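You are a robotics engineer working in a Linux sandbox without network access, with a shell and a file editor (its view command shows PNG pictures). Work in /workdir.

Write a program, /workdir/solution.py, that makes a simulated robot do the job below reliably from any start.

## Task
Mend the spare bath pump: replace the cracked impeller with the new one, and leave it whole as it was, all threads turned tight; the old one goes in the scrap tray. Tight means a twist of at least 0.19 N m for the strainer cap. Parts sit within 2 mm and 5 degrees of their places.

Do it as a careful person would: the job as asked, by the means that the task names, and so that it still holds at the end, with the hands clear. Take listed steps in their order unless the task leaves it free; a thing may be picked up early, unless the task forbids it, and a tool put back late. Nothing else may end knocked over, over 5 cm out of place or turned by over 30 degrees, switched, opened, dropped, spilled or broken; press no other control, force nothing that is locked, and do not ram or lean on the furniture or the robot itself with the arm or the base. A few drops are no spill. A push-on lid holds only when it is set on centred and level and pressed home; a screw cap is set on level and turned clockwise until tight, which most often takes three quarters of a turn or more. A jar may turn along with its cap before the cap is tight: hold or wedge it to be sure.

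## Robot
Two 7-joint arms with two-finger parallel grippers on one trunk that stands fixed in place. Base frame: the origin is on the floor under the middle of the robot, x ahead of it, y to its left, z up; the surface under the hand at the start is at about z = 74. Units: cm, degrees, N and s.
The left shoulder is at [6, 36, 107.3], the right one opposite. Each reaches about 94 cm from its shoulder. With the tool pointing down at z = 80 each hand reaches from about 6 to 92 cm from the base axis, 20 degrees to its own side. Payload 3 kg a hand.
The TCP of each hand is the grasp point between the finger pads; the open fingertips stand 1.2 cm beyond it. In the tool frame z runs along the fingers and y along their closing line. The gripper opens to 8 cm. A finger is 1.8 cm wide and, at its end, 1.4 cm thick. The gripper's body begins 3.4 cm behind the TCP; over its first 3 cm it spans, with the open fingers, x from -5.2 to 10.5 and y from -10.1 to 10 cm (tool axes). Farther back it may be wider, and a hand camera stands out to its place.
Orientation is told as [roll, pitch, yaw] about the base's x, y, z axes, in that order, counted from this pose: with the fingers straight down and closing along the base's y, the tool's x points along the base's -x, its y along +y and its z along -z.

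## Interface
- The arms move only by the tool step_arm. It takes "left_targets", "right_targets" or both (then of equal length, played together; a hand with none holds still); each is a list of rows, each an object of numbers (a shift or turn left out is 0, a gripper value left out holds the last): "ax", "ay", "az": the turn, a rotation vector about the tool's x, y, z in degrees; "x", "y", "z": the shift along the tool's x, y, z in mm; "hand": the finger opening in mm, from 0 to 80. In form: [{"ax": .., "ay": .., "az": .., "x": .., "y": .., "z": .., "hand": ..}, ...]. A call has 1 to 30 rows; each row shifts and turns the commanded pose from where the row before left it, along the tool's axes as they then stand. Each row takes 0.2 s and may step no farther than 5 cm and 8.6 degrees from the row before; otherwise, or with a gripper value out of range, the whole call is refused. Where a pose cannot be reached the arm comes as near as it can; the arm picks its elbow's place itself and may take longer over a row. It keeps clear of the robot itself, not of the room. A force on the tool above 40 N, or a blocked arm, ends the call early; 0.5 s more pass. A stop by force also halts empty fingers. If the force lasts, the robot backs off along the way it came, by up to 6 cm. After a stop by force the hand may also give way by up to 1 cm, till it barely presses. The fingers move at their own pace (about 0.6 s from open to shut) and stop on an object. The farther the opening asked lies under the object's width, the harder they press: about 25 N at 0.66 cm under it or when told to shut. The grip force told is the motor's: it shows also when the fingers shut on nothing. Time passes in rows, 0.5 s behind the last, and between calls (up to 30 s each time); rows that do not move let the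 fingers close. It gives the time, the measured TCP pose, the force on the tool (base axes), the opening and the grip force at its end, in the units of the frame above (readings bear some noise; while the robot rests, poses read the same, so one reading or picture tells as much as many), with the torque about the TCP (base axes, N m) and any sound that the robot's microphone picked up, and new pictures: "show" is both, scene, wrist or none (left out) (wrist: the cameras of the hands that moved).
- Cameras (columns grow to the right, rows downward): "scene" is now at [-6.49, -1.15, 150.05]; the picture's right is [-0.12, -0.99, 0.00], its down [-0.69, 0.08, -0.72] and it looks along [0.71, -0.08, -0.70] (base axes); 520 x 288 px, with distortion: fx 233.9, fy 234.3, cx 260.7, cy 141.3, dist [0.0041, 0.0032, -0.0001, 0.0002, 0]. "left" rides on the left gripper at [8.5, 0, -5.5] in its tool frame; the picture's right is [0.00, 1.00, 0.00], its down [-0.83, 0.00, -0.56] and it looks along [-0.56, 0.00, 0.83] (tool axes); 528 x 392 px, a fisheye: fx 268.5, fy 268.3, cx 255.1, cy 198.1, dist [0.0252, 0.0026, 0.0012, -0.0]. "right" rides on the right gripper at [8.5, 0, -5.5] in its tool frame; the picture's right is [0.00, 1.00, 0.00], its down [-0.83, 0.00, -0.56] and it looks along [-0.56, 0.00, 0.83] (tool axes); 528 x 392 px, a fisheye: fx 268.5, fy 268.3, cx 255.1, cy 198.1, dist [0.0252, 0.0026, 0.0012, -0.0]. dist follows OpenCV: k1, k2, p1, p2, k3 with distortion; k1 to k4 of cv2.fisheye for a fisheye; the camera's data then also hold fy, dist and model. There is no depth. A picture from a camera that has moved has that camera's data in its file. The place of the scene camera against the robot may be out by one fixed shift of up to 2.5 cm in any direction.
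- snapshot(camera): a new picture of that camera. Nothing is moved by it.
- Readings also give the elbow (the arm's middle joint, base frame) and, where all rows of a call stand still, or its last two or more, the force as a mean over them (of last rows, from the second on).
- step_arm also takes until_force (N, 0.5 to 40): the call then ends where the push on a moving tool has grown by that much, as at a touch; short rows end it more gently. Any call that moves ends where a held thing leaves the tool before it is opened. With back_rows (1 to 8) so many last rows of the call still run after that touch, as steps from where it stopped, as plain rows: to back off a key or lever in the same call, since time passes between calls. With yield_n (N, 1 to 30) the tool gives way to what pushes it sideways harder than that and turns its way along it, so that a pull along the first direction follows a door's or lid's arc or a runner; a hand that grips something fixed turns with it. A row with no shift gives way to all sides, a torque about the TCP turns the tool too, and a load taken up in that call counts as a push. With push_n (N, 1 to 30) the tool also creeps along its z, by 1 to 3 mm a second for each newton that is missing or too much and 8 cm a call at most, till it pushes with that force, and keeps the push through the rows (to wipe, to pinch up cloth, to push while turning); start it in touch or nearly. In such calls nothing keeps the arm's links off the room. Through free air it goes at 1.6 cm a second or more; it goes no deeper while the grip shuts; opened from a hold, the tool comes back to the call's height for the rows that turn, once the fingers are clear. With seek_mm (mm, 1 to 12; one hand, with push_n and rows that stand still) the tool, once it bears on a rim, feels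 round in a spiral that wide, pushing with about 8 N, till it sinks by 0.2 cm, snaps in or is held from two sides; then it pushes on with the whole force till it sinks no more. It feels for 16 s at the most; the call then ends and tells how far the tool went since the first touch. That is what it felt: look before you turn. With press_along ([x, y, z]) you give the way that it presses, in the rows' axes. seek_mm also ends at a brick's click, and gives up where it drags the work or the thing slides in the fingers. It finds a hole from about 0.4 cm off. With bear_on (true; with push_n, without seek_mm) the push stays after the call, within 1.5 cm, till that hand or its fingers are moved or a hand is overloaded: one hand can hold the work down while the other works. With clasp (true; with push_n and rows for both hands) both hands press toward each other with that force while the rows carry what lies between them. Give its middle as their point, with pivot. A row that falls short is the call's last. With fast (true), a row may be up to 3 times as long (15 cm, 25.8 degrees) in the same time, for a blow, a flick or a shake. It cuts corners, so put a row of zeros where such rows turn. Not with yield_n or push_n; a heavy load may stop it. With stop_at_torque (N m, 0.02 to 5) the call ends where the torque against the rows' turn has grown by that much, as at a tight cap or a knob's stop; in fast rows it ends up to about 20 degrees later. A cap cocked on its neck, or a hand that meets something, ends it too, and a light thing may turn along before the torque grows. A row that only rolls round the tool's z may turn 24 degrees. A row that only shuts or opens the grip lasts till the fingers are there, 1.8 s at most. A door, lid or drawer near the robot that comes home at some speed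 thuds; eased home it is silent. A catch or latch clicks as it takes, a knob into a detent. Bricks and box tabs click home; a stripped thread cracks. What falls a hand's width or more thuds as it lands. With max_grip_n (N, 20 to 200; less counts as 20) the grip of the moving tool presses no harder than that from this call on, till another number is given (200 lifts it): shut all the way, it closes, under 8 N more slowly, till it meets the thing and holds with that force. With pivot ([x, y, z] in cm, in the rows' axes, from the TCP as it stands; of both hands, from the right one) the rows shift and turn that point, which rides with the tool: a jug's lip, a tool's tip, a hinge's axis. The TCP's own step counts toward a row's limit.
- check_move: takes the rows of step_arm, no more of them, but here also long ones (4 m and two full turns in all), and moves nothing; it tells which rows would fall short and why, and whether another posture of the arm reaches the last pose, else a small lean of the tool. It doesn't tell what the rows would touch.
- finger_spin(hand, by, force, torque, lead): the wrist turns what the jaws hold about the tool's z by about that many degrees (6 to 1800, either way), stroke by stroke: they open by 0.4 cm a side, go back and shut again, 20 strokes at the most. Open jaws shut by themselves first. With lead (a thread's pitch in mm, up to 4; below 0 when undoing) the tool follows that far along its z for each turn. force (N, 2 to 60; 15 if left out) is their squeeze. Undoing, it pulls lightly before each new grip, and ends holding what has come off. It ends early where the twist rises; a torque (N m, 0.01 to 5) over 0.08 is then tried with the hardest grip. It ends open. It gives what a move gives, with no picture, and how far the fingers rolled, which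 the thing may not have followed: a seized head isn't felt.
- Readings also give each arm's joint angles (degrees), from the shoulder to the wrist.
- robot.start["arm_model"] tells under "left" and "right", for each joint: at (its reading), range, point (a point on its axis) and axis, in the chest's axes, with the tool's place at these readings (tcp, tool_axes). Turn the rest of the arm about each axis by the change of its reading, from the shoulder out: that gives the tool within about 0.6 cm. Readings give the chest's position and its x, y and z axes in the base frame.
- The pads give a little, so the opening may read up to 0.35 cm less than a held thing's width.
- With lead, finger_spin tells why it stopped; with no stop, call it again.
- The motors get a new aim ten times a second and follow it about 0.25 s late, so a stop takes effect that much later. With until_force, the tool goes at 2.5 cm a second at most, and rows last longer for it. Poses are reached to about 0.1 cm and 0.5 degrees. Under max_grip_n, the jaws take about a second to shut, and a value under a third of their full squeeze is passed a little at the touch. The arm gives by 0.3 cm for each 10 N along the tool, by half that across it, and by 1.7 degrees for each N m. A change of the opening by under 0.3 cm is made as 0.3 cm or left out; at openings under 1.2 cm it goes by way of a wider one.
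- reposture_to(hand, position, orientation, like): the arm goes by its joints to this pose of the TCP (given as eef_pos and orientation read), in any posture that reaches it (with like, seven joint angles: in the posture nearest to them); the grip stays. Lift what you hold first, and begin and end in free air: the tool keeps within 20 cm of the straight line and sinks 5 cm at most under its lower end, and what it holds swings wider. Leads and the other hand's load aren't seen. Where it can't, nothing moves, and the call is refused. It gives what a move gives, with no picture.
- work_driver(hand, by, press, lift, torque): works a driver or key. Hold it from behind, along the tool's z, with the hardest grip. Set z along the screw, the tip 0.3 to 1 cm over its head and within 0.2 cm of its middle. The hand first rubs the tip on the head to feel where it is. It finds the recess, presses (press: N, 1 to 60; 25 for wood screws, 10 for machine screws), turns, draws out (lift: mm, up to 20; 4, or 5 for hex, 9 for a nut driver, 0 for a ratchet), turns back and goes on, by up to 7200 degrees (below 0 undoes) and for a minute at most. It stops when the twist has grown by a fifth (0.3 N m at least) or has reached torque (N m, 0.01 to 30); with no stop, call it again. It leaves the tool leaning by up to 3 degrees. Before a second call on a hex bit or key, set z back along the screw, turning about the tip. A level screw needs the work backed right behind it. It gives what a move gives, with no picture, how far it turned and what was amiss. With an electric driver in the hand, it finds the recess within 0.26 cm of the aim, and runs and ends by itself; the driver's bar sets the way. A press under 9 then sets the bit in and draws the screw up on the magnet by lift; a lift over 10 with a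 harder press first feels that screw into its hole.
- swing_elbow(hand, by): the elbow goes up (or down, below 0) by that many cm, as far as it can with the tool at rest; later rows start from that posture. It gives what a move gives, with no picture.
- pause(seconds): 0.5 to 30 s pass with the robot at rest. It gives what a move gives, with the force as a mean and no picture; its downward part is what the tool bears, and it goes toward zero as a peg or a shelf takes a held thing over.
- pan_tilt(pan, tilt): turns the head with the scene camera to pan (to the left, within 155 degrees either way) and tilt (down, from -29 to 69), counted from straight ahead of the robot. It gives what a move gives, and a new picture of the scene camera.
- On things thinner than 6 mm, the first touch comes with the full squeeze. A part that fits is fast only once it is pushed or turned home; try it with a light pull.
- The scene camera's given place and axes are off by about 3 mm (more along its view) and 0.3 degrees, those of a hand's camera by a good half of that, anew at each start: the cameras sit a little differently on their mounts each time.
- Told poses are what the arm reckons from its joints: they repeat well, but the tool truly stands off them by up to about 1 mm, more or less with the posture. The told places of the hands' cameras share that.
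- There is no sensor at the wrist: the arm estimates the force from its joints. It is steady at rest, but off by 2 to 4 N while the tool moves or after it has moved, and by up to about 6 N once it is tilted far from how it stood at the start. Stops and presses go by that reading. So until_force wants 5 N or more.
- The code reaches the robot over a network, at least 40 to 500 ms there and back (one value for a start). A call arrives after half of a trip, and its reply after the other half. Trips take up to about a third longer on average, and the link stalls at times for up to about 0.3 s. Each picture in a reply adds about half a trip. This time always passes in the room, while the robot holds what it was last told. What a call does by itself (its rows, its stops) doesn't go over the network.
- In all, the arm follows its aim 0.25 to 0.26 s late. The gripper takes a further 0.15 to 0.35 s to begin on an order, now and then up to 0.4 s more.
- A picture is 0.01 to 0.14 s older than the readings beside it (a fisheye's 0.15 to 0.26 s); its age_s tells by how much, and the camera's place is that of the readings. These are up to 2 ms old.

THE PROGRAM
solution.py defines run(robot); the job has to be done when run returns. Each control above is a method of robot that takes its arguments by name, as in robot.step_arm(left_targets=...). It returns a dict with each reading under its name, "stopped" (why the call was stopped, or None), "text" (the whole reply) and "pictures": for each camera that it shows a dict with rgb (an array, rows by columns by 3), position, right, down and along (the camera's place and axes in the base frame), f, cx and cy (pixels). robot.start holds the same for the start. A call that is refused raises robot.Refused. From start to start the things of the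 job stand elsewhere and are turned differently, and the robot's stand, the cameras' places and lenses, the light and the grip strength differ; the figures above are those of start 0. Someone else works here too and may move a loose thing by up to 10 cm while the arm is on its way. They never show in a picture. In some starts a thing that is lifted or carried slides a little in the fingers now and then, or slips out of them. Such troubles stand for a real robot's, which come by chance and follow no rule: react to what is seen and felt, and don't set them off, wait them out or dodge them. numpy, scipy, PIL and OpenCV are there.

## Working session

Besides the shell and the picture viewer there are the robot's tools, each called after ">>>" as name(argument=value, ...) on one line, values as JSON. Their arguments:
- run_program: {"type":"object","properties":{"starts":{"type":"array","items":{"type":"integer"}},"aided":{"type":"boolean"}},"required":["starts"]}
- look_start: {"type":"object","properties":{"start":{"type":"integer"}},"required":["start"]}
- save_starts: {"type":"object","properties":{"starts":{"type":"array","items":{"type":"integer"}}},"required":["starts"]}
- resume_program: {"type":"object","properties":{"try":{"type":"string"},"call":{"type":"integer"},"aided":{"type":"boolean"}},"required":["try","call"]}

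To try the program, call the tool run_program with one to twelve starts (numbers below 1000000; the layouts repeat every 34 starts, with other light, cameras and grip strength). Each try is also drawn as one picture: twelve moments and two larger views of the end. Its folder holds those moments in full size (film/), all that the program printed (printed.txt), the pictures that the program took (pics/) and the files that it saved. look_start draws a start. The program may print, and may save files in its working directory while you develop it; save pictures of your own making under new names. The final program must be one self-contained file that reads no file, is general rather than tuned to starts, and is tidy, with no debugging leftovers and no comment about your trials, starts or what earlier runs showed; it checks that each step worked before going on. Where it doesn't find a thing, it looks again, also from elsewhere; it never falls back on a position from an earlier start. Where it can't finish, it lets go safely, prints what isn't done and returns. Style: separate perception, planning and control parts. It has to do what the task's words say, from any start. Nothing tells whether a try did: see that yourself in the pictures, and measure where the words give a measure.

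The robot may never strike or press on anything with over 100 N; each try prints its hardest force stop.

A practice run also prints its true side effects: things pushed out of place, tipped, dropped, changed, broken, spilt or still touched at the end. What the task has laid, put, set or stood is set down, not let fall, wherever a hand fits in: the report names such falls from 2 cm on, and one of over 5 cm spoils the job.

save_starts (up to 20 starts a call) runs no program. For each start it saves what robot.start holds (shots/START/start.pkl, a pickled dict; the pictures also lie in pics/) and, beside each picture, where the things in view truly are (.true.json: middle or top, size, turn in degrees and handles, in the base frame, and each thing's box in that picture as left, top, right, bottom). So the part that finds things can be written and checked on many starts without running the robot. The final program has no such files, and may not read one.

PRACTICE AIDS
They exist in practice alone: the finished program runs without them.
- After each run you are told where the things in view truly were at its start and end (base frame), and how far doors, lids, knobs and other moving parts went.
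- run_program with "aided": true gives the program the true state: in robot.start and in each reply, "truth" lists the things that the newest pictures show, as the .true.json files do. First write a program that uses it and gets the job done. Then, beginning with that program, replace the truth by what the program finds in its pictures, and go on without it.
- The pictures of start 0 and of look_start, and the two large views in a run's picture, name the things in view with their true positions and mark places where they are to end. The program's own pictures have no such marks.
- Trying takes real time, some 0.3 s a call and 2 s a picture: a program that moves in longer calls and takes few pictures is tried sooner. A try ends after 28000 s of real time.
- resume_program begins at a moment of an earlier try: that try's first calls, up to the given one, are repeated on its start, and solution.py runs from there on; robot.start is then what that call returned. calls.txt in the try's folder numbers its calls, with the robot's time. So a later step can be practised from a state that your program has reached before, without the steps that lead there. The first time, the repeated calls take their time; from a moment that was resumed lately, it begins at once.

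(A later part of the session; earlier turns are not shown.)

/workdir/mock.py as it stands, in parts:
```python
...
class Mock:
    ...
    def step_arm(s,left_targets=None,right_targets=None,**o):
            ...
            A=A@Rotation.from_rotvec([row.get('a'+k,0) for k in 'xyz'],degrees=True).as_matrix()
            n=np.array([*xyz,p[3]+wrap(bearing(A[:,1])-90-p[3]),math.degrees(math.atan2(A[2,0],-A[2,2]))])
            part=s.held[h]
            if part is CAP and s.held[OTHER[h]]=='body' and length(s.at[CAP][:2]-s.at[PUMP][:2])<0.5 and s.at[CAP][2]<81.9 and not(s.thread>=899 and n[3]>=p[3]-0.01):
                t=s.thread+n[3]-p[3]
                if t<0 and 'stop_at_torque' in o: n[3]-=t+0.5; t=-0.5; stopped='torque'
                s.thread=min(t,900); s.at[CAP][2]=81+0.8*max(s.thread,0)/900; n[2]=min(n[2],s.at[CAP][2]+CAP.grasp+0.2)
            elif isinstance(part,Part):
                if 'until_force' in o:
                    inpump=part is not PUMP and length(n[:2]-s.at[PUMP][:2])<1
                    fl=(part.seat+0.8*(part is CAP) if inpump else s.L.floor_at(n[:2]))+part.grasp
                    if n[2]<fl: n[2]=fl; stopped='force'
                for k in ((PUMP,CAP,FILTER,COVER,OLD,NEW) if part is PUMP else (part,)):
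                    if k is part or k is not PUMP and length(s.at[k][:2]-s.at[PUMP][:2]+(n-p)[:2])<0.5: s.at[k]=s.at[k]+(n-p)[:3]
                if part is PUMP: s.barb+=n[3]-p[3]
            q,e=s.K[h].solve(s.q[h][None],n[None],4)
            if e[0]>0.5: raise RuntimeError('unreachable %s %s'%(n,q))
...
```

```bash
cd /workdir; for s in 7 22; do echo == $s; grep "SEE\|CALC" runs/018_start$s/log.txt | grep -v "plan_station\|barb\|calibrate\|in_place" | sed 's/^ *[0-9.]* //; s/SEE //; s/prepare\///; s/ tilt 0$//; s/  */ /g; s/:[a-z_]* / /; s/foot.*fit/fit/' | cut -c1-150 | tail -n +5; done; grep -h "put_in/insert\|lower" runs/018_start*/log.txt | grep until | sed 's/^ *[0-9.]* //; s/step . //;s/  */ /g;s/until_force//' | cut -c1-135
```

```text
== 7
c52 CALC camera_misplacement (([0.14, 0.01]), np.float64(0.019166434254614728))
c66 v017 unscrew/sight strainer_cap fit 0.42 off [0.09 0.02] err [0.03 0.08] [81.0, 85.6]
c67 CALC find_height (80.67158062440623, 0.3160801827907562)
c72 v019 unscrew/grasp strainer_cap fit 0.33 off [ 0.01 -0.01] err [0.04 0.07] [81.0, 85.6]
c148 v020 take_out/sight pump_filter fit 0.46 off [-0.08 0.02] err [0.04 0.1 ] [82.5, 85.2]
c149 CALC find_height (82.25811038586842, 0.3974264860153198)
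c152 v022 take_out/grasp pump_filter fit 0.34 off [0.03 0.03] err [0.08 0.13] [82.5, 85.2]
c167 v023 take_out/sight pump_cover fit 0.56 off [-0.07 -0. ] err [0.06 0.07] [81.6, 84.2]
c168 CALC find_height (81.29868368546136, 0.4518338143825531)
c171 v025 take_out/grasp pump_cover fit 0.48 off [0.03 0.04] err [0.08 0.11] [81.6, 84.2]
c184 v026 take_out/sight neck fit 0.45 off [ 0.01 -0.05]
c185 CALC find_height (80.40144238916608, 0.22560322284698486)
c188 v028 take_out/grasp cracked_impeller fit 0.29 off [-0.02 0.02] err [0.02 0.05] [80.6, 83.6]
c200 v029 put_in/take new_impeller fit 0.48 off [0.14 0.14] err [0.04 0.14] [74.4, 77.4]
c203 v030 put_in/take/grasp new_impeller fit 0.42 off [ 0.06 -0.05] err [0.1 0.09] [74.4, 77.4]
c210 v031 put_in/insert new_impeller fit 0.21 off [ 0.05 -0.01] err [-0.02 0.12] [86.0, 89.1]
c217 v032 put_in/sight new_impeller fit 0.45 off [0.02 0.05] err [0.06 0.07] [80.6, 83.6]
c218 CALC find_height (80.28475006014718, 0.3112470209598541)
c222 v034 put_in/take pump_cover fit 0.54 off [0.04 0.03] err [0.01 0.08] [74.0, 76.6]
c225 v035 put_in/take/grasp pump_cover fit 0.49 off [0.03 0.03] err [0.04 0.11] [74.0, 76.6]
c232 v036 put_in/insert pump_cover fit 0.30 off [0. 0.07] err [0.04 0.1 ] [87.0, 89.6]
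c239 v037 put_in/sight pump_cover fit 0.52 off [ 0.09 -0.02] err [0.02 0.01] [81.6, 84.2]
c240 CALC find_height (81.29232016066483, 0.430678129196167)
c246 v039 put_in/take pump_filter fit 0.69 off [ 0.04 -0. ] err [0.01 0.05] [74.0, 76.6]
c249 v040 put_in/take/grasp pump_filter fit 0.62 off [0. 0.02] err [0.02 0.07] [74.0, 76.6]
c256 v041 put_in/insert pump_filter fit 0.49 off [ 0.09 -0.02] err [0.03 0.11] [87.9, 90.6]
c263 v042 put_in/sight pump_filter fit 0.47 off [0.09 0.07] err [0.03 0.09] [82.5, 85.2]
c264 CALC find_height (82.23014512483826, 0.40147364139556885)
c270 v044 put_in/take strainer_cap fit 0.47 off [-0.34 -0.51] err [0.04 0.04] [74.0, 78.5]
c273 v045 put_in/take/grasp strainer_cap fit 0.37 off [ 0.05 -0.02] err [0.08 0.01] [74.0, 78.5]
c280 v046 put_in/insert strainer_cap fit 0.32 off [-0.01 0.02] err [0.03 0.05] [86.5, 91.0]
c375 CALC find_height (80.6540539510574, 0.3185242712497711)
c390 v048 bring/take cracked_impeller fit 0.49 off [ 0.06 -0.08] err [ 0.04 -0.04] [74.0, 77.0]
c393 v049 bring/take/grasp cracked_impeller fit 0.33 off [0.02 0.04] err [0.06 0. ] [74.0, 77.0]
c409 v050 return_pump/find_pump strainer_cap fit 0.48 off [-0.02 0.06] err [0.12 0.08] [81.0, 85.6]
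c415 v051 return_pump/shift_pump strainer_cap fit 0.41 off [ 0.04 -0.12] err [ 0.16 -0.04] [81.0, 85.6]
c418 v052 return_pump/shift_pump/grasp strainer_cap fit 0.28 off [0.01 0.03] err [ 0.16 -0.01] [81.0, 85.6]
c427 v053 return_pump/find_pump strainer_cap fit 0.46 off [-0.02 0.09] err [0.11 0.07] [81.0, 85.6]
== 22
c44 v011 bring/take new_impeller fit 0.50 off [0.31 0.19] err [-0.09 -0.21] [74.4, 77.4]
c47 v012 bring/take/grasp new_impeller fit 0.44 off [-0.02 0.03] err [-0.12 -0.18] [74.4, 77.4]
c60 v013 bring/take new_impeller fit 0.48 off [-0.03 0.23] err [-0.08 0.03] [74.0, 77.0]
c63 v014 bring/take/grasp new_impeller fit 0.38 off [-0.06 0.01] err [-0.14 0.04] [74.0, 77.0]
c86 CALC camera_misplacement (([0.14, 0.12]), np.float64(0.008435558851427771))
c101 v021 unscrew/sight strainer_cap fit 0.40 off [0.1 0.03] err [ 0.05 -0.04] [81.0, 85.6]
c102 CALC find_height (80.90070818348836, 0.322072833776474)
c107 v023 unscrew/grasp strainer_cap fit 0.39 off [-0.03 0.02] err [ 0.02 -0.01] [81.0, 85.6]
c189 v024 take_out/sight pump_filter fit 0.46 off [ 0.04 -0.03] err [-0.01 -0.06] [82.5, 85.2]
c190 CALC find_height (82.42847001969854, 0.5167814493179321)
c193 v026 take_out/grasp pump_filter fit 0.44 off [0. 0.05] err [-0.01 -0.01] [82.5, 85.2]
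c206 v027 take_out/sight pump_cover fit 0.42 off [-0. 0.01] err [-0.05 -0.03] [81.6, 84.2]
c207 CALC find_height (81.57488726378955, 0.3840272128582001)
c210 v029 take_out/grasp pump_cover fit 0.45 off [ 0.04 -0.06] err [-0.02 -0.09] [81.6, 84.2]
c225 v030 take_out/sight neck fit 0.70 off [-0.04 -0.05]
c226 CALC find_height (80.69996927077013, 0.23433458805084229)
c229 v032 take_out/grasp cracked_impeller fit 0.29 off [-0.07 -0.07] err [-0.06 -0.15] [80.6, 83.6]
c241 v033 put_in/take new_impeller fit 0.46 off [ 0.13 -0.16] err [ 0.06 -0.08] [74.0, 77.0]
c244 v034 put_in/take/grasp new_impeller fit 0.41 off [-0.03 0.06] err [ 0.02 -0.02] [74.0, 77.0]
c251 v035 put_in/insert new_impeller fit 0.15 off [0.11 0.02] err [ 0.01 -0.07] [86.0, 89.0]
c258 v036 put_in/sight new_impeller fit 0.41 off [ 0.15 -0. ] err [ 0.16 -0.09] [80.6, 83.6]
c259 CALC find_height (80.86329905684033, 0.23872609436511993)
c265 v038 put_in/take pump_cover fit 0.50 off [ 0.06 -0.03] err [ 0.08 -0.05] [74.0, 76.6]
c268 v039 put_in/take/grasp pump_cover fit 0.40 off [-0.05 -0.01] err [ 0.04 -0.06] [74.0, 76.6]
c275 v040 put_in/insert pump_cover fit 0.30 off [0.05 0.02] err [0.06 0.04] [87.0, 89.6]
c282 v041 put_in/sight pump_cover fit 0.41 off [0.08 0.03] err [-0.01 -0.06] [81.6, 84.2]
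c283 CALC find_height (81.57373844884164, 0.39749592542648315)
c287 v043 put_in/take pump_filter fit 0.64 off [ 0.04 -0.1 ] err [ 0.06 -0.13] [74.0, 76.6]
c290 v044 put_in/take/grasp pump_filter fit 0.59 off [-0.04 0.06] err [ 0.01 -0.07] [74.0, 76.6]
c297 v045 put_in/insert pump_filter fit 0.36 off [0.03 0.05] err [ 0.03 -0.04] [88.0, 90.6]
c304 v046 put_in/sight pump_filter fit 0.48 off [0.04 0.11] err [ 0.04 -0.08] [82.5, 85.2]
c305 CALC find_height (82.42926750536783, 0.49545955657958984)
c311 v048 put_in/take strainer_cap fit 0.41 off [-0.21 0.23] err [ 0.11 -0.1 ] [74.0, 78.5]
c314 v049 put_in/take/grasp strainer_cap fit 0.35 off [-0.04 0.01] err [ 0.07 -0.08] [74.0, 78.5]
c321 v050 put_in/insert strainer_cap fit 0.24 off [-0.04 0.13] err [-0.04 0.04] [86.4, 91.0]
c401 CALC find_height (80.95318078814928, 0.329404354095459)
c35 prepare/shift_pump/lower: 2 {'': 5.0} [63.98, -10.41, 84.32] F [-1.5, -0.4, -1.1] Tz 0.12 -0.09 w 5.58 25.1 j4 75.4 STOP stopped in
c146 take_out/stand/lower:strainer_cap 12 {'': 5.0} [71.95, -4.46, 77.15] F [-2.2, -1.1, -0.4] Tz 0.11 0.54 w 5.62 24.8 j4 52.5 
c165 take_out/stand/lower:filter 12 {'': 5.0} [60.02, 9.54, 75.91] F [-1.8, -1.2, -1.3] Tz -0.02 0.6 w 4.46 25.1 j4 94.5 STOP stopped i
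c184 take_out/stand/lower:cover 12 {'': 5.0} [78.05, 1.57, 76.62] F [-2.4, -0.2, 4.0] Tz 0.11 0.48 w 2.53 25.4 j4 60.4 
c201 take_out/stand/lower:cracked_impeller 12 {'': 5.0} [69.98, 3.57, 77.33] F [-2.4, 0.2, -0.3] Tz 0.14 0.49 w 1.09 24.7 j4 75.1 STOP 
c218 put_in/insert:new_impeller 12 {'': 12.0} [64.11, -10.46, 84.0] F [-3.5, -0.8, 4.8] Tz 0.07 0.54 w 1.09 25.1 j4 79.7 
c240 put_in/insert:cover 12 {'': 12.0} [64.14, -10.4, 84.27] F [-2.2, -0.8, 5.0] Tz -0.06 0.42 w 2.53 24.7 j4 79.8 
c264 put_in/insert:filter 12 {'': 12.0} [64.09, -10.42, 84.4] F [-2.1, -0.2, 3.3] Tz 0.06 0.59 w 4.44 25.0 j4 80.0 
c288 put_in/insert:strainer_cap 10 {'': 12.0} [64.06, -10.42, 85.13] F [-3.5, -0.9, 4.3] Tz 0.07 0.66 w 5.62 25.6 j4 93.6 
c379 bring/stand/lower:cracked_impeller 12 {'': 5.0} [64.01, -40.37, 77.68] F [2.7, 1.3, 0.3] Tz 0.24 -0.29 w 1.09 25.2 j4 110.7 STOP s
c397 return_pump/shift_pump/lower: 2 {'': 5.0} [66.09, -8.51, 84.31] F [-0.9, -0.2, -0.8] Tz -0.07 0.03 w 5.6 24.8 j4 73.9 STOP stopped
c33 prepare/shift_pump/lower: 2 {'': 5.0} [73.64, -8.41, 84.28] F [-0.5, 1.0, 0.8] Tz -0.03 0.09 w 5.67 38.0 j4 80.2 
c52 prepare/bring/stand/lower:new_impeller 12 {'': 5.0} [68.82, 6.03, 77.33] F [-0.2, -0.5, -0.3] Tz 0.17 0.02 w 1.05 37.5 j4 81.5 STOP
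c72 prepare/bring/stand/lower:new_impeller 12 {'': 5.0} [79.63, -14.45, 77.29] F [0.9, 1.2, 0.7] Tz 0.21 -0.05 w 1.05 37.9 j4 56.0 STOP
c181 take_out/stand/lower:strainer_cap 12 {'': 5.0} [67.6, -22.46, 77.13] F [2.0, 0.5, 0.0] Tz 0.02 0.3 w 5.6 37.7 j4 80.2 
c200 take_out/stand/lower:filter 12 {'': 5.0} [67.63, -32.44, 75.9] F [0.6, 0.5, 3.1] Tz -0.06 0.24 w 4.42 37.9 j4 80.2 STOP stopped in
c217 take_out/stand/lower:cover 12 {'': 5.0} [87.61, -20.4, 76.64] F [1.0, -1.7, 1.3] Tz -0.04 0.23 w 2.45 38.6 j4 53.5 STOP stopped in
c236 take_out/stand/lower:cracked_impeller 12 {'': 5.0} [80.11, -28.38, 77.71] F [0.4, -0.8, 2.4] Tz 0.04 0.18 w 1.07 38.2 j4 70.6 
c253 put_in/insert:new_impeller 12 {'': 12.0} [73.72, -8.68, 83.95] F [-0.1, -0.3, 5.6] Tz 0.04 0.01 w 1.07 38.3 j4 88.0 
c277 put_in/insert:cover 12 {'': 12.0} [73.75, -8.63, 84.27] F [-0.7, 0.3, 4.2] Tz 0.17 0.28 w 2.45 38.5 j4 88.1 
c299 put_in/insert:filter 12 {'': 12.0} [73.71, -8.68, 84.41] F [-2.1, -1.5, 5.5] Tz -0.1 0.35 w 4.42 37.5 j4 88.1 
c323 put_in/insert:strainer_cap 10 {'': 12.0} [73.73, -8.65, 85.13] F [-1.6, -1.2, 4.9] Tz -0.06 0.24 w 5.65 37.6 j4 69.8 
c35 prepare/shift_pump/lower: 2 {'': 5.0} [49.05, -8.9, 84.32] F [1.0, -1.1, -1.1] Tz -0.02 0.08 w 5.67 36.5 j4 110.8 STOP stopped in r
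c140 take_out/stand/lower:strainer_cap 12 {'': 5.0} [57.02, -14.83, 77.16] F [-0.9, 1.3, -1.3] Tz 0.22 -0.32 w 5.67 35.5 j4 116.3 
c159 take_out/stand/lower:filter 12 {'': 5.0} [49.07, -20.89, 75.93] F [-0.8, 1.2, -0.3] Tz 0.0 -0.36 w 4.41 35.9 j4 138.0 STOP stopped
c178 take_out/stand/lower:cover 12 {'': 5.0} [57.08, -22.85, 76.58] F [-1.1, 0.1, -0.1] Tz 0.15 -0.32 w 2.48 36.0 j4 118.4 STOP stopped
c195 take_out/stand/lower:cracked_impeller 12 {'': 5.0} [43.11, -14.88, 77.31] F [-1.8, 0.7, 1.2] Tz 0.14 -0.33 w 1.07 35.6 j4 144.2 ST
c212 put_in/insert:new_impeller 12 {'': 12.0} [49.1, -8.8, 83.9] F [-4.3, 0.7, 7.7] Tz 0.12 -0.28 w 1.05 36.2 j4 133.3 
c234 put_in/insert:cover 12 {'': 12.0} [49.2, -8.9, 84.26] F [-2.8, -0.9, 6.9] Tz -0.03 -0.25 w 2.46 36.0 j4 133.3 
c258 put_in/insert:filter 12 {'': 12.0} [49.19, -8.85, 84.43] F [-2.7, 0.7, 5.5] Tz 0.23 -0.3 w 4.41 35.9 j4 133.5 
c282 put_in/insert:strainer_cap 10 {'': 12.0} [49.14, -8.88, 85.18] F [-2.6, 0.1, 0.8] Tz 0.2 -0.35 w 5.61 35.9 j4 124.6 STOP stopped i
c402 bring/stand/lower:cracked_impeller 12 {'': 5.0} [65.61, 23.92, 77.71] F [-1.3, -2.0, 1.0] Tz 0.05 0.18 w 1.07 36.4 j4 107.5 STOP s
c422 return_pump/shift_pump/lower: 2 {'': 5.0} [49.13, -8.72, 84.34] F [-0.5, -1.3, -2.2] Tz 0.09 0.1 w 5.67 36.3 j4 111.4 STOP stopped
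```

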